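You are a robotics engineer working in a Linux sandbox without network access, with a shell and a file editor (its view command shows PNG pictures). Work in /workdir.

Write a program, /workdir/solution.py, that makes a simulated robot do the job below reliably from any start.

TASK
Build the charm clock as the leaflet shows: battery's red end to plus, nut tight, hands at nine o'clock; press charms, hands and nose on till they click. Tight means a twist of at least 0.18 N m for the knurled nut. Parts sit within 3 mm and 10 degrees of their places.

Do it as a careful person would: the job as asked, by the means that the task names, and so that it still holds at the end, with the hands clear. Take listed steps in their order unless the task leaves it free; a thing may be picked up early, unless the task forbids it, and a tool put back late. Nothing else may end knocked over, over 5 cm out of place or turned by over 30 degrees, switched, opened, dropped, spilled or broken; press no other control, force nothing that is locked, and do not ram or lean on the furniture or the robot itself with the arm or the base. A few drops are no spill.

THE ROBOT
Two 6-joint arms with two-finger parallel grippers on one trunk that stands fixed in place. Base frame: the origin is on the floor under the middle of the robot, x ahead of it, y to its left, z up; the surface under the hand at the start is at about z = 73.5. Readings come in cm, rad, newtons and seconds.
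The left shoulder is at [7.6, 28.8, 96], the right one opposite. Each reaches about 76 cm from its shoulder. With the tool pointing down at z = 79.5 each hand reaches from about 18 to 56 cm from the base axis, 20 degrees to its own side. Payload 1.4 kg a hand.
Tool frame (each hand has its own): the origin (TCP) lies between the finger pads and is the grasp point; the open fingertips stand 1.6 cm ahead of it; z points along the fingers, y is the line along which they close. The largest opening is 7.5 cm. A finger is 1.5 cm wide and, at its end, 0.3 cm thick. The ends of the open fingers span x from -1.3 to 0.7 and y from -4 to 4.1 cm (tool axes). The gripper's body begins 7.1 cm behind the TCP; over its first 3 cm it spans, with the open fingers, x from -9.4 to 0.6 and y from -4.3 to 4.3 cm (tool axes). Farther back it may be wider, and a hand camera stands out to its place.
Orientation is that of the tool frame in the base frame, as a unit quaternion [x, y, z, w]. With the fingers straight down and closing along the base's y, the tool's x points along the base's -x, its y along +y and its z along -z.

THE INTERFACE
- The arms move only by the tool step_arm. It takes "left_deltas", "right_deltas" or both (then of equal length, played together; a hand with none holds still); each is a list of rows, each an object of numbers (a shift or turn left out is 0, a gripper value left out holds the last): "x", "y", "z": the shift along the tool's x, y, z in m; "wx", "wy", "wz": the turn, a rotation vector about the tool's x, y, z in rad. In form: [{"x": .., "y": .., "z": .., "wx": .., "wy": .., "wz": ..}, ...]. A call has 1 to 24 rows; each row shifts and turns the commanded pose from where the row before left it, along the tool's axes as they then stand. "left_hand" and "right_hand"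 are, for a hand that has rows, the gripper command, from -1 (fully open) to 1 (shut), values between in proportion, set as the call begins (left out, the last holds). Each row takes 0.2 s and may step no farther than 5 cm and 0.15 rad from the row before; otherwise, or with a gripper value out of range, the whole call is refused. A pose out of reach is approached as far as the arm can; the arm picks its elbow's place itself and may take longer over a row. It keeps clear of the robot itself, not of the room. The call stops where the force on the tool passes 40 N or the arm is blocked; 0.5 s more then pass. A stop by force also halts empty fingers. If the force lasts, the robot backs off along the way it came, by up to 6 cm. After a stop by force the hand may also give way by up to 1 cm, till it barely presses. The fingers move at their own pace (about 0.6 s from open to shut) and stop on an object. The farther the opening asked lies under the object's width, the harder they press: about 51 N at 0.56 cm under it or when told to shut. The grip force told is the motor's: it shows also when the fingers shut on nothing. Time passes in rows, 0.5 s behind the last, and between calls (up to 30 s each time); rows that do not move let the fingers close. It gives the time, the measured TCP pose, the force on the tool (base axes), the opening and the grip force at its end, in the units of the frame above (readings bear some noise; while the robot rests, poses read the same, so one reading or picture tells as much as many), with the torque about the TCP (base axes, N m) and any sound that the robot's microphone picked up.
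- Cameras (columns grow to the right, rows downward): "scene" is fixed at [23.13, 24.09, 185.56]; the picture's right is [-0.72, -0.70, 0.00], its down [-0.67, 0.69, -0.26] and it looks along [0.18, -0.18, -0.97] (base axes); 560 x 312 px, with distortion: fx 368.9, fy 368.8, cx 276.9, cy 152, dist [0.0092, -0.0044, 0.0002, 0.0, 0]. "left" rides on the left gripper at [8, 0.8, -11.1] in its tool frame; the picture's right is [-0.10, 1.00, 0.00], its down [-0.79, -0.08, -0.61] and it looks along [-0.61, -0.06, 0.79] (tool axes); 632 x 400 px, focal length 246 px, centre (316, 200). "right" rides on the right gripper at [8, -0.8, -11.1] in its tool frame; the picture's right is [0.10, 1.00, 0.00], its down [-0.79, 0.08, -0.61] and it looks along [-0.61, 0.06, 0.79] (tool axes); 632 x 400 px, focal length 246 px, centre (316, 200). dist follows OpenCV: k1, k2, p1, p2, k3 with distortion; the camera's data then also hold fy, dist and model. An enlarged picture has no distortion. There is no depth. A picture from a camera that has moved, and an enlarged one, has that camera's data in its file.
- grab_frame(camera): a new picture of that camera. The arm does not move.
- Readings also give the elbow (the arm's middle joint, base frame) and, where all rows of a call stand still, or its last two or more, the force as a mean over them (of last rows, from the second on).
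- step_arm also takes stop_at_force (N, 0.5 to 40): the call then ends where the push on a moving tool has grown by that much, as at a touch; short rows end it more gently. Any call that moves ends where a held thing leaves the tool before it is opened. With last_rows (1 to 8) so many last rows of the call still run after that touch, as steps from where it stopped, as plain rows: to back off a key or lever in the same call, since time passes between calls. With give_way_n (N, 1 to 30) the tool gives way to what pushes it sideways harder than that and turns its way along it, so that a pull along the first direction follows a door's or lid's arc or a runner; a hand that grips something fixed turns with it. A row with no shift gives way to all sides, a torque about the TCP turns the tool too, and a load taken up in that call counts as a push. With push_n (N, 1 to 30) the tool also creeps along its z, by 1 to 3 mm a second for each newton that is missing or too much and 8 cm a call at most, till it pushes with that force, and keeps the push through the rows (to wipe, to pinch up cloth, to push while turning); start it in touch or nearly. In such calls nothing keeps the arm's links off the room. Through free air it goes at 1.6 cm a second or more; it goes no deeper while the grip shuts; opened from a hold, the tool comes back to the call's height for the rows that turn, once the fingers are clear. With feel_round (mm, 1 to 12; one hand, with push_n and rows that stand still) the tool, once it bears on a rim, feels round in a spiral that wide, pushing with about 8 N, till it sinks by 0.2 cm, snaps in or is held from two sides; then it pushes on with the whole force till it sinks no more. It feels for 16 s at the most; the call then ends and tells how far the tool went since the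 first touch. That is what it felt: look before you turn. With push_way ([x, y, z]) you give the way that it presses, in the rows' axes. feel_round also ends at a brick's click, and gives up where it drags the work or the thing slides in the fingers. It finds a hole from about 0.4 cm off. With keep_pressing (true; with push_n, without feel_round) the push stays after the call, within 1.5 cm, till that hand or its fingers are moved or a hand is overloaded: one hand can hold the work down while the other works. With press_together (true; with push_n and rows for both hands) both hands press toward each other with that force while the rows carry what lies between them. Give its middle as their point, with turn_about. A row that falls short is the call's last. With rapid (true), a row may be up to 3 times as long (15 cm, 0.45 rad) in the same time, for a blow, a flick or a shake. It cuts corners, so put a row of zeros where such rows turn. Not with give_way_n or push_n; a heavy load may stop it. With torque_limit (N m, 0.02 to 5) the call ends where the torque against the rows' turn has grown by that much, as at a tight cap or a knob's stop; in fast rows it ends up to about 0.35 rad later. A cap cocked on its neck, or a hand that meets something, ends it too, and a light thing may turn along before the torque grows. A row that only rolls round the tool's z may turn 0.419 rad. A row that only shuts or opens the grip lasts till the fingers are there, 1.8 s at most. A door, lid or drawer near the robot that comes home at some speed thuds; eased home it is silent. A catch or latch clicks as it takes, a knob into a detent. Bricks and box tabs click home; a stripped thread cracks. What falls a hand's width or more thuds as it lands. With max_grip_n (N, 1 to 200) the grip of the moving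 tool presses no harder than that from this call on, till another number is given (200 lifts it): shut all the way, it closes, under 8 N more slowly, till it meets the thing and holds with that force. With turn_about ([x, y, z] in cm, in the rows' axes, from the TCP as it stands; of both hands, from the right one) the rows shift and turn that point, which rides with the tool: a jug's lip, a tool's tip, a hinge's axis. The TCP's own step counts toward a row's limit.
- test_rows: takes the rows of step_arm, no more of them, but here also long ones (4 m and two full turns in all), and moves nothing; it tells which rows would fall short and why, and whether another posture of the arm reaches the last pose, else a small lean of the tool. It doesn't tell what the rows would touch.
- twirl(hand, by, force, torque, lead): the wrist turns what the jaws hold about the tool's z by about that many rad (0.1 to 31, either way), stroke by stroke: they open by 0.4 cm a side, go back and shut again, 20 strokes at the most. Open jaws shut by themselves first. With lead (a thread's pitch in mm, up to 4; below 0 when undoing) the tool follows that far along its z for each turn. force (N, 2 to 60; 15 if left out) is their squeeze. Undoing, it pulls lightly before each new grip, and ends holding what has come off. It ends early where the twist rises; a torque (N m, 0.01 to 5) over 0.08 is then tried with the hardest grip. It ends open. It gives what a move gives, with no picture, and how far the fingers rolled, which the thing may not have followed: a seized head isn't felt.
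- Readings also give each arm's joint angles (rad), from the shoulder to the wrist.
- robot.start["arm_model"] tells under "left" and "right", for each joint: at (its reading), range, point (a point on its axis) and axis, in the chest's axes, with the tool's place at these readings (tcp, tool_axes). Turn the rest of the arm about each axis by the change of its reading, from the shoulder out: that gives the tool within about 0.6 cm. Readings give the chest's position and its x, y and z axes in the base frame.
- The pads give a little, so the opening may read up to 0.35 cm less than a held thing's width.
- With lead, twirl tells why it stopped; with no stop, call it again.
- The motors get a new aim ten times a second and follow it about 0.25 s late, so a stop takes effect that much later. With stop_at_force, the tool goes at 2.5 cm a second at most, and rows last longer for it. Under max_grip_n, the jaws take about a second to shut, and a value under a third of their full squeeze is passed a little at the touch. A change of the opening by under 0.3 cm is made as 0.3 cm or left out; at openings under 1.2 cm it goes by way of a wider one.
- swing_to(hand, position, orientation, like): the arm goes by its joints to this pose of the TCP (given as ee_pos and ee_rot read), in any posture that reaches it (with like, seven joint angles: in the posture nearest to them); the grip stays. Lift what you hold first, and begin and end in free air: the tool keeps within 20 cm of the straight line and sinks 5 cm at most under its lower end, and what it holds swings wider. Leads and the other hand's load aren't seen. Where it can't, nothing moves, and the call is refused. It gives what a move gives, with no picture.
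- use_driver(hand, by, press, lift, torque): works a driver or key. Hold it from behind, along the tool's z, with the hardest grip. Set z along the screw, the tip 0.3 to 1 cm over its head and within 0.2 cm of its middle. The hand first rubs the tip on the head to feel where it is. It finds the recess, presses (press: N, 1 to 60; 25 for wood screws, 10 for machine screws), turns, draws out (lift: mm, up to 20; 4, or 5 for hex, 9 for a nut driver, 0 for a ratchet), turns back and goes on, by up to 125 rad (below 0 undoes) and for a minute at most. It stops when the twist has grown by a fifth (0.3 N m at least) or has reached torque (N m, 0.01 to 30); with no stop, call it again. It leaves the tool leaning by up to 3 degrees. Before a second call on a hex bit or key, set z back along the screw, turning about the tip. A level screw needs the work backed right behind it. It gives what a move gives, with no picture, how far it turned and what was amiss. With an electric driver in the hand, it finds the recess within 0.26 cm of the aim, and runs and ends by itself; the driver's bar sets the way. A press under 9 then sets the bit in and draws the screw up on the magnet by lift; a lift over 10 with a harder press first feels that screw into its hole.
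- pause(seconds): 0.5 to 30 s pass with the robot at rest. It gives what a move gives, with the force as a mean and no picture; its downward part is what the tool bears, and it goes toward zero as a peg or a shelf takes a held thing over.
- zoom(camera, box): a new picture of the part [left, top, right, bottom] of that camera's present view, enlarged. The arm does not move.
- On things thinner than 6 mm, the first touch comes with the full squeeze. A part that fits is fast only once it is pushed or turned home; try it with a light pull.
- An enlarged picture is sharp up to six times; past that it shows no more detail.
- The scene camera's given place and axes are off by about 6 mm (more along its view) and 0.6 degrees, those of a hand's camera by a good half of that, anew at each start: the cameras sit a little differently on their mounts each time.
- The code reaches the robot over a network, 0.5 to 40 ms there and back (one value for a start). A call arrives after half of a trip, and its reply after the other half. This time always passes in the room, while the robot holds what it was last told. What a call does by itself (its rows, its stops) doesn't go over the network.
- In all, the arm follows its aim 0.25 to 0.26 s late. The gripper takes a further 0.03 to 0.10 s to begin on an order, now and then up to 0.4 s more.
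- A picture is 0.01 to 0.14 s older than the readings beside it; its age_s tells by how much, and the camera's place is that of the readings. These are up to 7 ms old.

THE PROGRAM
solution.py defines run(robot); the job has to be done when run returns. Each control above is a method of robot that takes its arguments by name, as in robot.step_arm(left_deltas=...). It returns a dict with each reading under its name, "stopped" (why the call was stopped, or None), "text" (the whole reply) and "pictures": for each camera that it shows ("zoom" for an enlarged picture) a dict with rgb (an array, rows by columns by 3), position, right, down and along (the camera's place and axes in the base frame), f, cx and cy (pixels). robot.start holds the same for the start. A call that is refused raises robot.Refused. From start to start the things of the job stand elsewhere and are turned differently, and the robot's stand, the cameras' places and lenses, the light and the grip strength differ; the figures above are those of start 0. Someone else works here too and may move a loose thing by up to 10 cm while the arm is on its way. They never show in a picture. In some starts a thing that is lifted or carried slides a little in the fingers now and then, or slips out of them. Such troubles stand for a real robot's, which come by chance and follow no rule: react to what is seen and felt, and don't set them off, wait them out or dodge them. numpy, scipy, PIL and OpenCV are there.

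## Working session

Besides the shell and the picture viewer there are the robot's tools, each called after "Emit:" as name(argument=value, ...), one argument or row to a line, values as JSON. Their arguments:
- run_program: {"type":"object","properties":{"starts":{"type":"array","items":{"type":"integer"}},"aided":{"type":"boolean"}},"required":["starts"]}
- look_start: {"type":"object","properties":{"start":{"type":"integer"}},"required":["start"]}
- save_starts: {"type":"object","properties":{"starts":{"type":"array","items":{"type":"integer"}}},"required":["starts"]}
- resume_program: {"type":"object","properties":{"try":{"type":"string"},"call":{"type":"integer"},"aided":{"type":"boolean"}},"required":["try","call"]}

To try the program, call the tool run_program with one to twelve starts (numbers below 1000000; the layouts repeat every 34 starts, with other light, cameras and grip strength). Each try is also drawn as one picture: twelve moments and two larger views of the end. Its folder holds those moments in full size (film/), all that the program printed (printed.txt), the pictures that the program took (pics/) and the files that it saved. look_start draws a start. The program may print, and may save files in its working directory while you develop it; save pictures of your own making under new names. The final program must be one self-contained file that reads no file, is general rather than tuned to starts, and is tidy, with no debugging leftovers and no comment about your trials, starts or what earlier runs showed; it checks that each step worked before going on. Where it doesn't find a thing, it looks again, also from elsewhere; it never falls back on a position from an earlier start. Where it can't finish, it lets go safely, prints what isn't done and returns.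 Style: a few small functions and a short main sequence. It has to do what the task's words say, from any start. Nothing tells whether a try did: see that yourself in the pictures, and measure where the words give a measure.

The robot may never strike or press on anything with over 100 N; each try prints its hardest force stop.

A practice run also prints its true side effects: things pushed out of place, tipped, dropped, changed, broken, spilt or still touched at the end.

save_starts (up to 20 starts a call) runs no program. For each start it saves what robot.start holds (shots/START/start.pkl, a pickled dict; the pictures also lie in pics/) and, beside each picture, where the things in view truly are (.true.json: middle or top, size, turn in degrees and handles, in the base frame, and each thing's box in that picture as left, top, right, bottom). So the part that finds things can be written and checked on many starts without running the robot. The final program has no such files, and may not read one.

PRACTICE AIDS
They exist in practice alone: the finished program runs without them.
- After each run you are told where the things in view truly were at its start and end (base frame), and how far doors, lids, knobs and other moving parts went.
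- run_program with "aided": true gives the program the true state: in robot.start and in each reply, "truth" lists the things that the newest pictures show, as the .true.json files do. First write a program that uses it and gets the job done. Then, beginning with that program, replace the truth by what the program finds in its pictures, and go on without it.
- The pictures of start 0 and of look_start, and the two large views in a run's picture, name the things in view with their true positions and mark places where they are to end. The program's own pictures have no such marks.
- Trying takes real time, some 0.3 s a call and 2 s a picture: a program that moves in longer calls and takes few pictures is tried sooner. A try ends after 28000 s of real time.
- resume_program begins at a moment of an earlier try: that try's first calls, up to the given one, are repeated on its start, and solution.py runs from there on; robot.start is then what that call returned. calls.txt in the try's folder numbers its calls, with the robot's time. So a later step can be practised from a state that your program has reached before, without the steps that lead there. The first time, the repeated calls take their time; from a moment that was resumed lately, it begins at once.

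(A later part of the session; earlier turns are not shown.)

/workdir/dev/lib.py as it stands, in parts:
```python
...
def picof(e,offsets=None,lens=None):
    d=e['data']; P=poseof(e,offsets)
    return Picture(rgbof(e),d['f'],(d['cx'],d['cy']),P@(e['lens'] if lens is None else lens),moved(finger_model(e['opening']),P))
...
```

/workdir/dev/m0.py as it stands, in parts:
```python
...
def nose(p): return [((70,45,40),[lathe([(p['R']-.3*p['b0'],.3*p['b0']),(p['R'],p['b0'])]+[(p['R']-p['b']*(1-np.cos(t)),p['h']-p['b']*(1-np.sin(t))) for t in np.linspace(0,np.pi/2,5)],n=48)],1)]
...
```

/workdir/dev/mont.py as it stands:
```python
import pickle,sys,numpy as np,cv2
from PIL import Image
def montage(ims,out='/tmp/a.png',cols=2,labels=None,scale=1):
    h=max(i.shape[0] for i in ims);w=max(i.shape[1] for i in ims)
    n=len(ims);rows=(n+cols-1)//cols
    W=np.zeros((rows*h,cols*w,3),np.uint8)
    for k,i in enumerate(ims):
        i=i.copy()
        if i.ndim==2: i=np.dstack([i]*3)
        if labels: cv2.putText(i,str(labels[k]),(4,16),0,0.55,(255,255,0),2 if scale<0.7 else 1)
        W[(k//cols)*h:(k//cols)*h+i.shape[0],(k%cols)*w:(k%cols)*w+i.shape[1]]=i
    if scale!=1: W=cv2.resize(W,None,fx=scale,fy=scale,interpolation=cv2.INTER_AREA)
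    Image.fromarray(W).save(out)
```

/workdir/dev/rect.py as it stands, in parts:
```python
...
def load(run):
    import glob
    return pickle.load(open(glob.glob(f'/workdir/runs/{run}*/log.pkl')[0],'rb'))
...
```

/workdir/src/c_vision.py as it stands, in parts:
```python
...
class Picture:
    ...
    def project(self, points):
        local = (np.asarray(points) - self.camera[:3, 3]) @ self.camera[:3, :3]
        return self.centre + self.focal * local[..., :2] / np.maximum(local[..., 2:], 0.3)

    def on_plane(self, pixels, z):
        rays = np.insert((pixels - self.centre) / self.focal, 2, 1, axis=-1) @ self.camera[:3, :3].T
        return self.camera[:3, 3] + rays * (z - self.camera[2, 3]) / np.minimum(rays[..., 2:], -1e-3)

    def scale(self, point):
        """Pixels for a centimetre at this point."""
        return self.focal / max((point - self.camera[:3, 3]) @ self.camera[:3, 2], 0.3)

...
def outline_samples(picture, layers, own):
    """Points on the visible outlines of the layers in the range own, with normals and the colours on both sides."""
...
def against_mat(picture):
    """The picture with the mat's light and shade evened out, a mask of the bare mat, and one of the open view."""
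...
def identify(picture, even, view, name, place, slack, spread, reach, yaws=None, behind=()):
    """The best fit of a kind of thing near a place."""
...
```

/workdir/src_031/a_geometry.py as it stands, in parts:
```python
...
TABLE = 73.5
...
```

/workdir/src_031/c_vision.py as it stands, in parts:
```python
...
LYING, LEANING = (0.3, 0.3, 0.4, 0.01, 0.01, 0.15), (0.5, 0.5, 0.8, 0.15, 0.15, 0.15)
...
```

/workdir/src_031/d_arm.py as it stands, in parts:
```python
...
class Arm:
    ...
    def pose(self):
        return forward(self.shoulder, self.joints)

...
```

```bash
cd /workdir; cat src/h_handle.py src/i_fit.py src/j_main.py; cat dev/x13.py dev/dbg.py dev/mk.sh dev/sum.sh
```

```text
# ---------------------------------------------------------------- picking up and putting down

class Load:
    """A thing between an arm's fingers, with its pose in the tool frame."""

    def __init__(self, arm, thing, grasp):
        self.arm, self.thing, self.grasp = arm, thing, grasp

    @property
    def pose(self):
        return self.arm.pose @ self.grasp

    @property
    def layers(self):
        return moved(self.thing.model, self.pose)

    @property
    def gone(self):
        return self.arm.opening < 0.6

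    @property
    def tips(self):
        """The fingertips' height above the thing's underside."""
        return carry(inv(self.grasp), hand_points(0))[:, 2].min()

    def tool_at(self, pose, above=0.0):
        return shift(z=above) @ pose @ inv(self.grasp)

    def height(self, pose):
        return self.pose[2, 3] - pose[2, 3]

    def check(self, behind=()):
        """Looks at how the thing sits in the fingers, where it may have turned or slid."""
        if self.gone:
            raise Trouble(f'the {self.thing.name} slipped out')
        tag('held')  # DBG
        prior, model = self.pose, self.thing.model
        picture = self.arm.look(around(Thing(self.thing.name, prior), 0.7))
        fits = [refine(picture, model, prior, (0.3, 0.3, 0.15, 0.015, 0.015, 0.15), 0.4, behind)]
        if fits[0][1] < 0.55:
            fits += [refine(picture, model, prior @ turn(2, yaw), (0.4, 0.4, 0.25, 0.06, 0.06, 0.2), 0.6, behind) for yaw in (-0.3, 0, 0.3)]
        pose, share = max(fits, key=lambda fit: fit[1] + 0.1 * (fit is fits[0]))
        log_text('held', self.thing.name, [round(fit[1], 2) for fit in fits], untwist(inv(prior) @ pose) * [1, 1, 1, 57.3, 57.3, 57.3], self.arm.opening)  # DBG
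        if share > 0.25:
            self.grasp = inv(self.arm.pose) @ pose
        return share > 0.25

    def let_go(self, gap):
        self.arm.relax()
        self.arm.grip(min(self.arm.opening + gap, WIDE_OPEN))
        self.arm.lift()

    def put_down(self, stop):
        self.arm.travel(self.tool_at(stop, 1.2))
        self.check()
        self.arm.follow(self.arm.line(self.tool_at(stop, -0.15)), least=4)
        self.thing.pose = flat(*self.pose[:2, 3], TABLE, yaw_of(self.pose))
        log_text('put', self.pose[:3, 3] - stop[:3, 3], self.arm.reply[self.arm.side + '_contact_force'])  # DBG
        self.let_go(1.3)


def take_hold(bench, arm, thing, hold):
    """Brings the open fingers round a thing until a picture shows them well placed, and shuts them.

    Returns None if the thing is not held as planned.
    """
    opening, aim = min(hold.width + 1.4, WIDE_OPEN), np.zeros(3)
    behind, spread = bench.surroundings(thing)
    for attempt in range(7):
        arm.come_down(shift(*aim) @ thing.pose @ hold.tool, opening=opening)
        aim -= 0.4 * np.clip(arm.miss(thing.pose @ hold.tool), -0.3, 0.3)
        tag('round')  # DBG
        pose, share = refine(arm.look(around(thing, 0.8)), thing.model, thing.pose, np.divide(spread, 2), 0.4, behind)
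        log_text('   round', share, 'by reading', arm.miss(thing.pose @ hold.tool), 'seen', arm.miss(pose @ hold.tool))  # DBG
        if share > 0.35:
            thing.pose = pose
        miss = norm(arm.miss(thing.pose @ hold.tool) / [0.5, 0.5, 0.14 + 0.015 * attempt])
        if miss < 1:
            break
        arm.lift()
        if miss > 5 or attempt == 6:
            return None
    grasp = inv(arm.pose) @ thing.pose
    load = Load(arm, thing, shift(y=inv(hold.tool)[1, 3] - grasp[1, 3]) @ grasp)
    arm.shut()
    log_text('gripped', arm.opening, hold.width, arm.miss(thing.pose @ hold.tool), arm.reply[arm.side + '_grip_force'])  # DBG
    if not load.gone and (not hold.exact or abs(arm.opening + 0.1 - hold.width) < 0.45):
        load.check(behind)
        log_text('   grasp error', (inv(load.grasp) - hold.tool)[:3] @ np.r_[PAD, 1], 'tips', load.tips)  # DBG
        if not hold.exact or load.tips > KINDS[thing.name].least_tip:
            return load
    return load.let_go(opening - arm.opening)


def pick_up(bench, move):
    """Takes a thing off the table. Returns None if it has to be looked at again first."""
    thing, arm, hold = move.thing, move.arm, move.hold
    bench.tried.append(hold)
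    bench.use(arm)
    arm.travel(shift(z=HOVER) @ thing.pose @ hold.tool, opening=min(hold.width + 2, WIDE_OPEN))
    before = thing.pose
    if not bench.confirm(arm, thing):
        bench.loose.remove(thing)
        bench.look_around(arm, before[:3, 3], thing.name)
        return None
    if norm(untwist(inv(before) @ thing.pose) * [1, 1, 1, 0, 0, 5]) > 1.5:
        return None
    bench.load = take_hold(bench, arm, thing, hold)
    if bench.load:
        arm.lift()
    return bench.load


def next_move(bench, things, goal, direct=True):
    move = min((route(bench, thing, goal, direct) for thing in things), key=lambda move: move.cost - move.thing.score)
    if move.arm: log_text('route', move.thing.name, move.thing.pose[:2, 3], move.cost, move.arm.side, 'final' if move.final else move.stop[:2, 3], 'pitch', np.degrees(np.arcsin(-move.hold.tool[2, 0])), 'width', move.hold.width)  # DBG
    return move if move.cost < np.inf else None


def fetch(bench, step):
    """Takes up a step's part in a hold that suits its place. Returns the load and that place, turned to suit."""
    for _ in range(10):
        things = bench.find(step.name)
        move = next_move(bench, things, bench.base.pose @ step.place)
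        if not move:
            bench.loose = [thing for thing in bench.loose if thing not in things]
            raise Trouble(f'the {step.name} is out of reach')
        load = pick_up(bench, move)
        if load and move.final:
            return load, inv(bench.base.pose) @ move.stop
        if load:
            load.put_down(move.stop)
            bench.load = None
    raise Trouble(f'the {step.name} could not be taken up')


def bring_near(bench, step):
    """Moves the step's parts that would be hard to get at beside the finished clock."""
    for _ in range(6):
        things = [thing for thing in bench.known(step.name) if hemmed_in(bench, thing)]
        move = things and next_move(bench, things, bench.base.pose @ step.place, direct=False)
        if not move:
            return
        load = pick_up(bench, move)
        if load:
            load.put_down(move.stop)
            bench.load = None


def set_aside(bench):
    """Raises the hands, and sets down on a free spot what one of them still holds."""
    for arm in bench.arms:
        if arm.pose[2, 3] < CRUISE:
            arm.relax()
            arm.follow(arm.line(shift(z=CRUISE + 2 - arm.pose[2, 3]) @ arm.pose), least=3)
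    load = bench.load
    if load and not load.gone:
        relief = bench.relief(load.thing, FINISHED)
        stops = [flat(*spot, yaw_of(load.pose) + yaw) for spot in relief.free_spots(load.thing.radius + 1.5) for yaw in (0, -0.8, 0.8)]
        choices = best_holds(load.arm, stops, [Hold(inv(load.grasp), load.arm.opening, 0, False)], relief, 1.0)
        load.put_down(choices[0][2] if choices else load.thing.pose)
        bench.load = None


def recover(bench):
    """After a mishap: frees the hands, looks for what has slipped, and finds the clock anew."""
    set_aside(bench)
    load, bench.load = bench.load, None
    if load:
        name, place, count = load.thing.name, load.pose[:3, 3], len(bench.known(load.thing.name))
        bench.loose.remove(load.thing)
        bench.look_around(load.arm, place, name)
        if len(bench.known(name)) < count and name != 'dial':
            bench.look_on_clock(load.arm, name)
    if not any(map(bench.bears, bench.known('dial'))):
        bench.find_clock(bench.arms[0])


# ---------------------------------------------------------------- fitting the parts

PRESSES, NUT_PUSH, TIGHT = (8, 16, 22), 7, 0.36


def lower(load, goal, step):
    """Lowers a load in short moves, each aimed anew, until it is down or blocked."""
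    arm = load.arm
    arm.move(load.tool_at(goal, step.entry + 0.4), least=4)
    report('near', load, goal)  # DBG
    stalls = 0
    for _ in range(16):
        height = load.height(goal)
        arm.follow(arm.line(load.tool_at(goal, max(height - 0.7, step.rest - 0.35))), 0, least=5)
        report('down', load, goal)  # DBG
        stalls = stalls + 1 if load.height(goal) > height - 0.2 else 0
        if load.gone or load.height(goal) < step.rest + 0.1 or stalls == 2:
            return


def press_home(arm):
    """Presses harder and harder until it clicks. Tells whether it did."""
    for push in PRESSES:
        if not arm.clicked:
            arm.press(push)
            log_text('   press', push, arm.reply[arm.side + '_contact_force'], arm.clicked)  # DBG
    return arm.clicked


def seat(bench, load, place, step):
    """Brings a load down on its place and presses it home. Where it does not go in, it is lifted and aimed anew.

    The dial hides the shaft from the camera, so its aim goes round the expected place instead.
    """
    arm, blind, aim = load.arm, step.name == 'dial', np.zeros(2)
    arm.travel(load.tool_at(bench.base.pose @ place, step.entry + 1.5))
    for attempt in range(9):
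        if not blind and not bench.locate(arm, load.layers):
            raise Trouble('the clock has moved')
        load.check(moved(bench.clock(), bench.base.pose))
        if load.tips < KINDS[step.name].least_tip - 0.02 * max(6 - attempt, 0):
            raise Trouble(f'the {step.name} has slid too deep between the fingers')
        arm.clicked = False
        lower(load, shift(*aim) @ bench.base.pose @ place, step)
        arm.press(3)
        report('touch', load, bench.base.pose @ place)  # DBG
        if not blind:
            bench.locate(arm, load.layers)
        miss = (load.pose - bench.base.pose @ place)[:3, 3]
        log_text('   MISS', step.name, arm.side, 'aim', aim * 10, 'miss', miss * 10, 'tips', load.tips)  # DBG
        entered = not load.gone and miss[2] < step.rest + 0.5 and norm(miss[:2]) < step.slack
        seated = arm.clicked or entered and (not step.clicks or press_home(arm))
        arm.press(0)
        if seated:
            return
        arm.lift(max(step.entry - miss[2], 0) + 4.5)
        arm.move(load.tool_at(bench.base.pose @ place, max(step.entry, miss[2]) + 1.5), least=2, rest=2)
        aim = oval(0.3, count=7)[3 * attempt % 7] * (attempt > 0) if blind else aim - 0.5 * np.clip(miss[:2], -0.2, 0.2)
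    raise Trouble(f'the {step.name} does not go on')


def nut_strokes(bench):
    """The arm with the best stroke round the shaft, and its tool's poses relative to the nut's seat."""
    axis, choices = bench.base.pose @ shift(z=DIAL_SEAT + MUZZLE_TOP), []
    for arm in bench.arms:
        outward = np.arctan2(*(axis - arm.shoulder)[1::-1, 3])
        for pitch in np.arange(0.1, 0.7, 0.05):
            tools = np.array([tool_on(Grip(heading, 0, 0, 0, 0.3, 0), pitch) for heading in outward + np.arange(2, -2, -0.06)])
            able = arm.margin(shift(*axis[:3, 3]) @ tools) > 0.1
            runs, _ = ndimage.label(able)
            tools = tools[able & (runs == np.bincount(runs[able], minlength=1).argmax())]
            choices.append((min(len(tools), 45) - 40 * pitch + 20 * (len(tools) > 12), arm, tools))
    return max(choices, key=lambda choice: choice[0])[1:]


def screw(arm, tools, slow):
    """Turns the gripped nut through these poses, leaning on it so that the clock stays put.

    Once the twist has grown it goes on in a few short steps. Returns how many of these are left, or None when the nut is tight.
    """
    done = 0
    while done < len(tools) - 1 and arm.opening > 2:
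        part = tools[done + 1:done + (2 if slow else 22)]
        stopped = arm.follow(list(inverse(arm.shoulder, part)), NUT_PUSH, rest=2 if slow else 0, least=3 if slow else 1,
                             **({} if slow else {'torque_limit': 0.12}))
        log_text('screw', slow, arm.torque, (arm.pose @ np.r_[PAD, 1] - tools[0] @ np.r_[PAD, 1])[:3], np.degrees(yaw_of(arm.pose @ turn(1, np.pi))), arm.opening, arm.reply[arm.side + '_contact_force'][2], stopped and stopped[:60])  # DBG
        if slow and arm.torque > TIGHT:
            return None
        slow = 3 if stopped or arm.torque > 0.13 else max(slow - 1, 0)
        done = max(done + 1, norm(tools[:, :3, :3] - arm.pose[:3, :3], axis=(1, 2)).argmin())
    return slow


def nut_gap(bench, arm):
    """How far the camera sees the nut above its seat."""
    if not bench.locate(arm, reach=1.2):
        raise Trouble('the clock has moved')
    dial, nut = (Thing(thing.name, bench.base.pose @ thing.pose) for thing in bench.fitted[1:3])
    tag('nut')  # DBG
    picture = arm.look(around(nut, 1.5))
    pose, _ = refine(picture, nut.model, nut.pose, (0.05, 0.05, 0.5, 0.005, 0.005, 0.01), 0.4, dial.layers,
                     moved(shaft_model(5.9), bench.base.pose) + picture.fingers)
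    log_text('nut gap', (pose - nut.pose)[2, 3], _)  # DBG
    return (pose - nut.pose)[2, 3]


def tighten(bench):
    """Screws the nut down stroke by stroke until the twist shows that it is tight."""
    arm, tools = nut_strokes(bench)
    bench.use(arm)
    slow = 0
    for stroke in range(1500 // len(tools)):
        axis = shift(*carry(bench.base.pose, [0, 0, DIAL_SEAT + MUZZLE_TOP]))
        if stroke:
            back = norm(tools[:, :3, :3] - arm.pose[:3, :3], axis=(1, 2)).argmin()
            arm.follow(list(inverse(arm.shoulder, shift(z=1.2) @ axis @ tools[back::-1][::-2][::-1])))
        else:
            arm.travel(shift(z=1.2) @ axis @ tools[0], opening=4.2)
        if not bench.locate(arm, reach=1.2):
            raise Trouble('the clock has moved')
        axis = shift(*carry(bench.base.pose, [0, 0, DIAL_SEAT + MUZZLE_TOP]))
        for _ in range(3):
            arm.come_down(axis @ tools[0])
            if norm(arm.miss(axis @ tools[0]) / [0.5, 0.5, 0.3]) < 1:
                break
        arm.grip(0)
        if abs(arm.opening - 2.45) < 0.25:
            level = shift(z=(arm.pose - axis @ tools[0])[2, 3])
            log_text('nut grip', arm.opening, (arm.pose - axis @ tools[0])[:3, 3])  # DBG
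            arm.press(NUT_PUSH)
            slow = screw(arm, level @ axis @ tools, slow)
        arm.relax()
        arm.grip(4.2)
        if slow is None:
            arm.lift()
            if nut_gap(bench, arm) > 0.25:
                raise Trouble('the nut has stuck above its seat')
            return
    raise Trouble('the nut does not get tight')


def fit(bench, step):
    """Does one step of the leaflet."""
    load, place = fetch(bench, step)
    seat(bench, load, place, step)
    bench.load = None
    bench.loose.remove(load.thing)
    bench.fitted.append(Thing(step.name, place))
    load.let_go(0.8)
    bench.locate(load.arm, reach=1.2)
    tag('after'); load.arm.look(around(Thing(step.name, bench.base.pose @ place), 1))  # DBG
    log_text('truth', [(t['centre'], t['foot_top_z'], t['yaw'], t['tilt']) for t in load.arm.robot.last.get('truth', []) if step.name in t['name'] and norm(t['centre'][:2] - (bench.base.pose @ place)[:2, 3]) < 4], (bench.base.pose @ place)[:3, 3], np.degrees(yaw_of(bench.base.pose @ place)))  # DBG


# ---------------------------------------------------------------- the job

def persist(bench, action, *arguments):
    """Does something, and after a mishap sorts things out and tries again."""
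    bench.tried = []
    for attempt in range(6):
        try:
            if attempt:
                recover(bench)
            return action(bench, *arguments)
        except Trouble as trouble:
            log_text('TROUBLE', trouble)  # DBG
            if attempt == 5:
                raise


def build(bench):
    if not bench.base:  # DBG
        prepare(bench); snap(bench, 'near')  # DBG
    for step in STEPS[len(bench.fitted):]:
        log_text('STEP', len(bench.fitted), step.name)  # DBG
        persist(bench, fit, step)
        if step.name == 'nut':
            persist(bench, tighten)
        snap(bench, step.name)  # DBG
    log_text('DONE'); print('DONE')  # DBG


def prepare(bench):
    bench.set_up()
    snap(bench, 'setup'); log_text('LOOSE', sorted(t.name for t in bench.loose))  # DBG
    for step in STEPS[2:]:
        persist(bench, bring_near, step)


def withdraw(bench):
    """Lets go of what is held and takes both hands out of the way."""
    set_aside(bench)
    for arm in bench.arms:
        arm.park()


def main(bench,extra):
    try:
        build(bench)
    finally:
        withdraw(bench)
import pickle, sys, time, traceback
TAG = ['']
CALLS = [0]
def tag(t): TAG[0] = t
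class Counted:
    def __init__(self, robot): self._r = robot; self.start = robot.start; self.Refused = robot.Refused; self.last = robot.start
    def __getattr__(self, name):
        f = getattr(self._r, name)
        def call(**kw):
            CALLS[0] += 1
            self.last = f(**kw)
            return self.last
        return call
def log(kind, arm, **kw):
    e = dict(kind=kind, call=CALLS[0], tag=TAG[0], side=arm.side, reading=arm.reading, offsets=arm.offsets, pose=arm.pose, lens=arm.lens, opening=arm.opening, truth=arm.robot.last.get('truth'), **kw)
    if kind == 'pic':
        d = dict(kw['data']); d['rgb'] = cv2.imencode('.png', d['rgb'][..., ::-1])[1]; e['data'] = d
    else:
        e['reply'] = {k: v for k, v in arm.reply.items() if k != 'pictures'}
        extra = [l for l in arm.reply['text'].split('\n') if not l.startswith(('time', 'left_', 'right_', 'chest', 'stops so far', 'heard')) and 'joints allow' not in l]
        if any(l.strip() for l in extra): log_text('   >>', ' | '.join(l for l in extra if l.strip())[:400])
    with open('log.pkl', 'ab') as f: pickle.dump(e, f)
np.set_printoptions(precision=2, suppress=True, linewidth=170)
def log_text(*a):
    with open('text.txt', 'a') as f: print(f'[{CALLS[0]}]', *[round(float(x), 2) if isinstance(x, (float, np.floating)) else x for x in a], file=f)
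def report(label, load, goal):
    arm = load.arm; log_text('  ', label, (untwist(inv(goal) @ load.pose) * [10, 10, 10, 57.3, 57.3, 57.3]).round(1), 'F', arm.reply[arm.side + '_contact_force'], arm.reply.get('heard') or '')
def freeze(x):
    if isinstance(x, Thing): return ('Thing', x.name, x.pose, x.share, x.likeness)
    if isinstance(x, list): return [freeze(y) for y in x]
    return x
def thaw(x):
    if isinstance(x, tuple) and len(x) == 5 and isinstance(x[0], str) and x[0] == 'Thing': return Thing(*x[1:])
    if isinstance(x, list): return [thaw(y) for y in x]
    return x
def snap(bench, label, **extra):
    arms = [{k: ({a: b for a, b in v.items() if a != 'pictures'} if k == 'reply' else v) for k, v in arm.__dict__.items() if k != 'robot'} for arm in bench.arms]
    state = dict(call=CALLS[0], arms=arms, bench={k: freeze(v) for k, v in bench.__dict__.items() if k not in ('arms', 'tried')}, extra={k: freeze(v) for k, v in extra.items()})
    pickle.dump(state, open(f'state_{CALLS[0]}.pkl', 'wb')); log_text('SNAP', label)
def restore(robot, state):
    CALLS[0] = state['call']
    bench = Bench.__new__(Bench); bench.load = None; bench.tried = []; bench.__dict__.update({k: thaw(v) for k, v in state['bench'].items()}); bench.arms = []
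    for d in state['arms']:
        arm = Arm.__new__(Arm); arm.load = np.zeros(6); arm.clicked = False; arm.torque = 0; arm.__dict__.update(d); arm.robot = robot; bench.arms.append(arm)
    for t in bench.fitted:
        if t.pose[2, 3] > 50: t.pose = [s.place for s in STEPS if s.name == t.name][0]
    return bench, {k: thaw(v) for k, v in state['extra'].items()}
def run(robot):
    robot = Counted(robot)
    try:
        if 'STATE' in globals():
            import base64
            bench, extra = restore(robot, pickle.loads(base64.b64decode(STATE)))
        else:
            bench, extra = Bench(robot), None
        main(bench, extra)
    except Exception:
        log_text(traceback.format_exc()); print(traceback.format_exc().strip().split("\n")[-1][:150])
#!/bin/bash
# mk.sh script [run call]
cd /workdir; cat src/[a-y]_*.py dev/dbg.py "$1" > solution.py
if [ -n "$2" ]; then echo "STATE='$(base64 -w0 runs/$2/state_$3.pkl)'" >> solution.py; fi
python -m py_compile solution.py
#!/bin/bash
# sum.sh runprefix
cd /workdir/runs
for r in $(ls -d $1_start* | sort -V); do echo -n "== $r: "; grep -E "TROUBLE|STEP|>>|DONE|Error" $r/text.txt | grep -v -E "torque grew|shut on nothing" | sed -E 's/stopped in row [0-9]+ \((l|r)[a-z]+ hand\)://; s/; the commanded.*//; s/\(the readings.*//; s/ +/ /g' | grep -v "met something" | awk '/STEP/{printf "%s%s ",$1,substr($4,1,3); next}{printf "{%s} ",substr($0,1,60)}'; echo; done
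```

```bash
cd /workdir; cat dev/lib.py dev/ed.py; ls shots | head -30; python - <<'E'
import json,glob
seen=0
for f in sorted(glob.glob('shots/*/pics/*.true.json')):
    d=json.load(open(f))
    L=d if isinstance(d,list) else d.get('things',d)
    for t in L:
        if isinstance(t,dict) and 'nose' in t.get('name',''):
            print(f,t); seen+=1
    if seen>3: break
E
ls -la /tmp/*.pkl
```

```text
import glob,pickle,json,sys,time
src=''.join(open(f).read() for f in sorted(glob.glob('/workdir/src/[a-y]_*.py')))
exec(compile(src,'src','exec'))
from mont import montage
np.set_printoptions(precision=2,suppress=True,linewidth=170)
def mkpic(d,cam=None,fingers=()): return Picture(d['rgb'],d['f'],(d['cx'],d['cy']),camera_pose(d) if cam is None else cam,fingers)
def overlay(pic,things,im=None,extra=()):
    im=pic.rgb.copy() if im is None else im
    for t in things:
        L=t.layers if isinstance(t,Thing) else t
        P=outline_samples(pic,L,range(len(L)))[0]
        for u in pic.project(P).astype(int): im[u[1],u[0]]=(0,0,255)
        if isinstance(t,Thing):
            u=pic.project(t.pose[:3,3]).astype(int); cv2.putText(im,f'{t.name} {t.share:.2f}',(int(u[0])-20,int(u[1])-12),0,0.35,(255,255,0))
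    return im
SMALL=[n for n in KINDS if n not in('base','dial')]
def loadlog(run):
    f=open(sorted(glob.glob(f'/workdir/runs/{run}*/log.pkl'),key=len)[0],'rb'); L=[]
    while True:
        try: e=pickle.load(f)
        except EOFError: return L
        e['i']=len(L); L.append(e)
def rgbof(e): return np.ascontiguousarray(cv2.imdecode(e['data']['rgb'],1)[...,::-1])
def poseof(e,offsets=None): return e['pose'] if 'pose' in e else forward(SHOULDERS[e['side']],e['reading']+(e['offsets'] if offsets is None else offsets))
def picof(e,offsets=None,lens=None):
    d=e['data']; P=poseof(e,offsets)
    return Picture(rgbof(e),d['f'],(d['cx'],d['cy']),P@(e['lens'] if lens is None else lens),moved(finger_model(e['opening']),P))
def pics(L,t=''): return [e for e in L if e['kind']=='pic' and e['tag'].startswith(t)]
def log(*a,**k): pass
def tag(t): pass
def log_text(*a): print(*[round(float(x), 2) if isinstance(x, (float, np.floating)) else x for x in a])
import re
NAMES={'bear face dial':'dial','clock battery':'battery','knurled nut':'nut','pink heart charm':'heart','gold star charm':'star','hour hand':'hour hand','minute hand':'minute hand'}
def truth_things(lst):
    out=[]
    for t in lst:
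        n=NAMES.get(t['name'],t['name'].replace(' charm',''))
        if 'nose' in n: n='nose'
        if n not in KINDS: continue
        yaw=np.radians(t['yaw']+(90 if n=='hour hand' else 0)); P=points_of(KINDS[n].model); mid=(P.min(0)+P.max(0))/2
        out.append(Thing(n,flat(*t['centre'][:2],t['foot_top_z'][0],yaw)@shift(-mid[0],-mid[1],0),1))
    return out
def truth_of(k):
    T={}
    for f in glob.glob(f'/workdir/shots/{k%34}/pics/*.true.json'):
        for t in json.load(open(f))['things']: T[(t['name'],tuple(t['centre']))]=t
    return truth_things(T.values())
def fake(run,call):
    S=pickle.load(open(f'/workdir/runs/{run}/state_{call}.pkl','rb'))
    th=lambda x: Thing(*x[1:]) if isinstance(x,tuple) else [th(y) for y in x] if isinstance(x,list) else x
    b=Bench.__new__(Bench); b.tried=[]; b.__dict__.update({k:th(v) for k,v in S['bench'].items()}); b.arms=[]
    for d in S['arms']:
        a=Arm.__new__(Arm); a.__dict__.update(d); b.arms.append(a)
    return b
def sub(path, a, b, n=1):
    path='/workdir/src/'+path if '/' not in path else path
    s=open(path).read(); assert s.count(a)>=1, (path,a); s=s.replace(a,b) if n==0 else s.replace(a,b,n); open(path,'w').write(s)
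def between(path, a, b, new):
    path='/workdir/src/'+path if '/' not in path else path
    s=open(path).read(); i=s.index(a); j=s.index(b,i) if b else len(s); open(path,'w').write(s[:i]+new+s[j:])
0
1
10
11
12
13
14
15
16
17
18
19
2
3
4
5
6
7
8
9
-rw-r--r-- 1 agent agent    148981 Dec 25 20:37 /tmp/C.pkl
-rw-r--r-- 1 agent agent      7339 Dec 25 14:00 /tmp/F11.pkl
-rw-r--r-- 1 agent agent     12478 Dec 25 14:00 /tmp/F14.pkl
-rw-r--r-- 1 agent agent     12844 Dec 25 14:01 /tmp/F17.pkl
-rw-r--r-- 1 agent agent     10099 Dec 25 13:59 /tmp/F2.pkl
-rw-r--r-- 1 agent agent     11746 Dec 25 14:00 /tmp/F8.pkl
-rw-r--r-- 1 agent agent    101230 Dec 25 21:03 /tmp/H_B.pkl
-rw-r--r-- 1 agent agent    101230 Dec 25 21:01 /tmp/H_old.pkl
-rw-r--r-- 1 agent agent     96444 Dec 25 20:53 /tmp/R_A.pkl
-rw-r--r-- 1 agent agent     79464 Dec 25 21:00 /tmp/R_B.pkl
-rw-r--r-- 1 agent agent     92475 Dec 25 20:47 /tmp/R_base.pkl
-rw-r--r-- 1 agent agent 631169444 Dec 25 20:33 /tmp/bm.pkl
-rw-r--r-- 1 agent agent 158981345 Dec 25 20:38 /tmp/hovers.pkl
-rw-r--r-- 1 agent agent  51161413 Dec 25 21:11 /tmp/nose.pkl
-rw-r--r-- 1 agent agent       823 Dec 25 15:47 /tmp/p_bear.pkl
-rw-r--r-- 1 agent agent       513 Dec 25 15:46 /tmp/p_heart.pkl
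-rw-r--r-- 1 agent agent       304 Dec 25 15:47 /tmp/p_hour hand.pkl
-rw-r--r-- 1 agent agent       304 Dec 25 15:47 /tmp/p_minute hand.pkl
-rw-r--r-- 1 agent agent       217 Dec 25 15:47 /tmp/p_nose.pkl
-rw-r--r-- 1 agent agent       305 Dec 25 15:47 /tmp/p_star.pkl
-rw-r--r-- 1 agent agent   1866424 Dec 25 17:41 /tmp/rows.pkl
-rw-r--r-- 1 agent agent  77142600 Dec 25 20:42 /tmp/tiles.pkl
-rw-r--r-- 1 agent agent  13816872 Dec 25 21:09 /tmp/track.pkl
```

```bash
cd /workdir; ls -t dev | head -20; cat dev/q9.py; python - <<'E'
import sys; sys.path.insert(0,'dev')
from lib import *
N=pickle.load(open('/tmp/nose.pkl','rb'))
print(type(N),len(N)); 
e=N[0]; print(type(e), e.keys() if isinstance(e,dict) else [type(x) for x in e])
E
grep -il nose shots/*/pics/*.true.json | head -3; grep -i nose runs/031_start0/printed.txt | head; ls runs/031_start0
```

```text
q10.py
q9.py
q8.py
q7.py
q2b.py
q6.py
q5.py
q4.py
q3.py
q2.py
q1.py
bm9.py
bm8.py
bm7.py
bm6.py
bm5.py
bm4.py
bm3.py
bm2.py
bm1.py
from lib import *
import re
nums=lambda s:[float(x) for x in re.findall(r'-?\d+\.?\d*',s)]
for name in sys.argv[1].split(','):
  for run in sorted(glob.glob('/workdir/runs/0[23][0-9]_start*')):
    if not any(k in run for k in sys.argv[2].split(',')): continue
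    try: T=open(run+'/text.txt').read().split('\n')
    except: continue
    M=[(i,l) for i,l in enumerate(T) if 'MISS '+name in l]
    if not M: continue
    L=loadlog(run.split('/')[-1]); byc={e['call']:e for e in L}; out=[]
    for i,l in M:
        c=int(l[1:l.index(']')]); m=np.array(nums(l[l.index('miss'):])[:3]); e=byc[c]; cam=(e['pose']@e['lens'])[:3,3]; pad=(e['pose']@np.r_[PAD,1])[:3]
        ray=cam-pad; d=ray[:2]/norm(ray[:2]); ok='press' in T[i+1] and any('True' in x for x in T[i+1:i+4] if 'press' in x) or 'clock' in T[i+1] and ('truth' in T[i+2])
        out.append(f"({m[:2]@d:.1f},{m[1]*d[0]-m[0]*d[1]:.1f},{m[2]:.1f}){'*' if ok else ''}")
    hz=[l.split()[-1] for l in T if 'hover '+name in l]
    print(name,run[-12:].lstrip('s/'),'slope',round(norm(ray[:2])/ray[2],2),'z',hz[-2:],' '.join(out))
<class 'list'> 156
<class 'dict'> dict_keys(['run', 'call', 'tag', 'side', 'pose', 'lens', 'opening', 'data', 'truth'])
calls.txt
film
film.png
log.pkl
pics
printed.txt
solution.py
state_1035.pkl
state_1185.pkl
state_145.pkl
state_175.pkl
state_408.pkl
state_460.pkl
state_497.pkl
state_600.pkl
state_630.pkl
state_661.pkl
state_706.pkl
state_733.pkl
state_760.pkl
state_804.pkl
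state_830.pkl
state_865.pkl
state_88.pkl
state_921.pkl
state_953.pkl
text.txt
```

```bash
cd /workdir; cat runs/031_start0/printed.txt | head -40 | cut -c1-300; python dev/q9.py "nose" 029,031 2>&1 | tail -20; cat dev/q10.py; python - <<'E'
import sys; sys.path.insert(0,'dev')
from lib import *
N=pickle.load(open('/tmp/nose.pkl','rb'))
import collections
print(collections.Counter((e['run'][-12:],e['tag']) for e in N))
E
```

```text
DONE
nose 029_start4 slope 0.52 z ['-0.03'] (-0.0,0.1,-2.0)*
nose 029_start6 slope 1.27 z ['0.18'] (-4.4,-2.1,6.6) (2.0,-0.3,2.9)*
nose 029_start7 slope 0.63 z ['-0.07', '0.08'] (0.4,-0.9,1.9)*
nose 029_start8 slope 1.02 z ['0.12'] (-0.7,-3.1,7.0) (1.6,0.1,3.1)*
nose 031_start0 slope 0.63 z ['0.15', '0.11'] (1.1,3.3,8.8) (0.3,-0.4,8.9) (1.3,0.1,8.8) (1.0,0.1,8.9) (-0.6,-0.9,8.8) (0.1,-0.3,9.1) (-0.6,0.3,8.9) (1.0,0.3,9.3) (-0.3,1.0,9.0) (-1.3,-0.3,7.8) (1.7,-0.8,3.3)*
nose 031_start12 slope 1.54 z ['0.26'] (-2.7,0.8,7.7) (-1.9,-0.1,7.6) (-2.8,0.0,7.6) (1.9,0.3,2.8)*
nose 031_start5 slope 0.99 z ['0.1', '0.12'] (-1.3,-0.5,8.0) (-2.7,-0.5,8.5) (-0.2,0.6,8.2) (-0.1,-0.6,8.4) (-0.5,0.4,8.5) (0.2,0.5,8.5) (2.8,-0.3,2.7)*
nose 031_start9 slope 0.43 z ['-0.35', '-0.29'] (1.5,7.6,5.0) (1.4,-0.3,1.9)*
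from lib import *
S=[]
for run in '029_start4 029_start6 029_start7 029_start8 031_start0 031_start12 031_start5 031_start9'.split():
    T=open(f'/workdir/runs/{run}/text.txt').read().split('\n'); c0=[int(l[1:l.index(']')]) for l in T if 'STEP 17' in l][0]
    L=loadlog(run)
    for e in pics(L):
        if e['call']>c0 and e['tag'] in('hover','round','held','after','clock'): S.append(dict(run=run,**{k:e[k] for k in('call','tag','side','pose','lens','opening','data','truth')}))
pickle.dump(S,open('/tmp/nose.pkl','wb'))
ims=[]
for run in sorted({e['run'] for e in S}):
    for tg,k in(('round',0),('held',1),('after',0)):
        e=[e for e in S if e['run']==run and e['tag']==tg][k]; im=rgbof(e)[60:340,176:456]
        im=np.ascontiguousarray((255*(im/255.)**0.6).astype(np.uint8)); cv2.putText(im,f"{run} {e['call']} {tg}",(2,12),0,0.4,(255,0,0)); ims.append(im)
cv2.imwrite('/tmp/a.png',np.vstack([np.hstack(ims[i:i+6]) for i in range(0,len(ims),6)])[...,::-1])
Counter({('031_start0', 'clock'): 24, ('031_start5', 'clock'): 15, ('031_start0', 'held'): 14, ('031_start12', 'clock'): 9, ('031_start5', 'held'): 8, ('029_start6', 'clock'): 7, ('029_start8', 'clock'): 7, ('029_start8', 'round'): 6, ('031_start9', 'clock'): 6, ('031_start12', 'held'): 5, ('029_start4', 'clock'): 4, ('029_start7', 'held'): 4, ('029_start7', 'clock'): 4, ('031_start9', 'round'): 4, ('029_start6', 'held'): 3, ('029_start7', 'round'): 3, ('029_start8', 'held'): 3, ('031_start9', 'held'): 3, ('029_start4', 'held'): 2, ('029_start7', 'hover'): 2, ('031_start0', 'hover'): 2, ('031_start0', 'round'): 2, ('031_start9', 'hover'): 2, ('029_start4', 'hover'): 1, ('029_start4', 'round'): 1, ('029_start4', 'after'): 1, ('029_start6', 'hover'): 1, ('029_start6', 'round'): 1, ('029_start6', 'after'): 1, ('029_start7',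 'after'): 1, ('029_start8', 'hover'): 1, ('029_start8', 'after'): 1, ('031_start0', 'after'): 1, ('031_start12', 'hover'): 1, ('031_start12', 'round'): 1, ('031_start12', 'after'): 1, ('031_start5', 'hover'): 1, ('031_start5', 'round'): 1, ('031_start5', 'after'): 1, ('031_start9', 'after'): 1})
```

```bash
cd /workdir; cat > dev/n1.py <<'E'
from lib import *
N=pickle.load(open('/tmp/nose.pkl','rb'))
ims=[]
for e in N:
    if e['tag'] in('hover','round'):
        pic=picof(e)
        even,_,view=against_mat(pic)
        # guess: centre of the picture on the table
        place=pic.on_plane(pic.size/2.,TABLE+0.6); place[2]=TABLE
        t=identify(pic,even,view,'nose',place,2,LYING,0.25)
        print(e['run'],e['call'],e['tag'],round(t.share,2),t.pose[:3,3]-[0,0,TABLE],'dist',round(norm(pic.camera[:3,3]-t.pose[:3,3]),1))
        c=pic.project(t.middle); s=pic.scale(t.middle)*1.5
        k=300/(2*s); M=np.c_[np.eye(2)*k,150-(c-0.5)*k-0.5]
        im=cv2.warpAffine(pic.rgb,M,(300,300),flags=cv2.INTER_CUBIC)
        im=np.ascontiguousarray((255*(im/255.)**0.6).astype(np.uint8))
        P=outline_samples(pic,t.layers+pic.fingers,range(1))[0]
        for u in (pic.project(P)-c)*k+150: cv2.circle(im,(int(u[0]),int(u[1])),1,(255,0,0),-1)
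        cv2.putText(im,f"{e['run']} {e['tag']}",(2,12),0,0.4,(0,0,255)); ims.append(im)
ims=ims[:24]
while len(ims)%6: ims.append(ims[0]*0)
cv2.imwrite('/tmp/a.png',np.vstack([np.hstack(ims[i:i+6]) for i in range(0,len(ims),6)])[...,::-1])
E
cd dev; python n1.py
```

```text
029_start4 1868 hover 0.56 [ 27.64 -19.86  -0.04] dist 19.1
029_start4 1871 round 0.53 [ 27.61 -19.82  -0.08] dist 15.4
029_start6 1878 hover 0.72 [ 58.5  -15.89   0.17] dist 17.8
029_start6 1881 round 0.44 [ 58.57 -15.87  -0.01] dist 15.4
029_start7 1377 hover 0.86 [65.3  -2.39 -0.07] dist 18.3
029_start7 1380 round 0.52 [65.99 -2.24  0.07] dist 15.9
029_start7 1383 round 0.71 [65.89 -2.18  0.04] dist 15.8
029_start7 1397 hover 0.64 [43.51 -3.96  0.08] dist 19.1
029_start7 1400 round 0.57 [43.53 -3.76 -0.17] dist 15.7
029_start8 2315 hover 0.69 [50.27 13.93  0.12] dist 18.1
029_start8 2318 round 0.52 [50.29 13.87 -0.04] dist 15.3
029_start8 2321 round 0.53 [50.29 13.87 -0.06] dist 15.1
029_start8 2324 round 0.5 [50.28 13.83 -0.06] dist 15.2
029_start8 2327 round 0.51 [50.28 13.87 -0.06] dist 14.7
029_start8 2330 round 0.49 [50.31 13.87 -0.05] dist 15.1
029_start8 2333 round 0.53 [50.29 13.93 -0.07] dist 15.0
031_start0 1039 hover 0.65 [27.6  -9.06  0.15] dist 18.7
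031_start0 1042 round 0.62 [27.65 -9.14  0.01] dist 15.7
031_start0 1150 hover 0.62 [29.85  6.3   0.11] dist 19.3
031_start0 1153 round 0.65 [29.87  6.32 -0.08] dist 15.6
031_start12 1073 hover 0.78 [61.73 34.72  0.26] dist 17.5
031_start12 1076 round 0.63 [61.64 34.64  0.31] dist 14.6
031_start5 1159 hover 0.67 [36.27 -1.98  0.11] dist 19.7
031_start5 1162 round 0.63 [36.34 -1.89  0.07] dist 15.6
031_start9 1569 hover 0.7 [58.13 19.08 -0.35] dist 20.2
031_start9 1572 round 0.69 [58.8  19.13 -0.25] dist 18.7
031_start9 1589 hover 0.58 [58.14 19.05 -0.31] dist 19.1
031_start9 1592 round 0.08 [57.77 18.98 -0.02] dist 15.6
031_start9 1596 round 0.51 [58.09 18.97 -0.3 ] dist 15.2
031_start9 1600 round 0.53 [58.01 19.02 -0.36] dist 15.5
```

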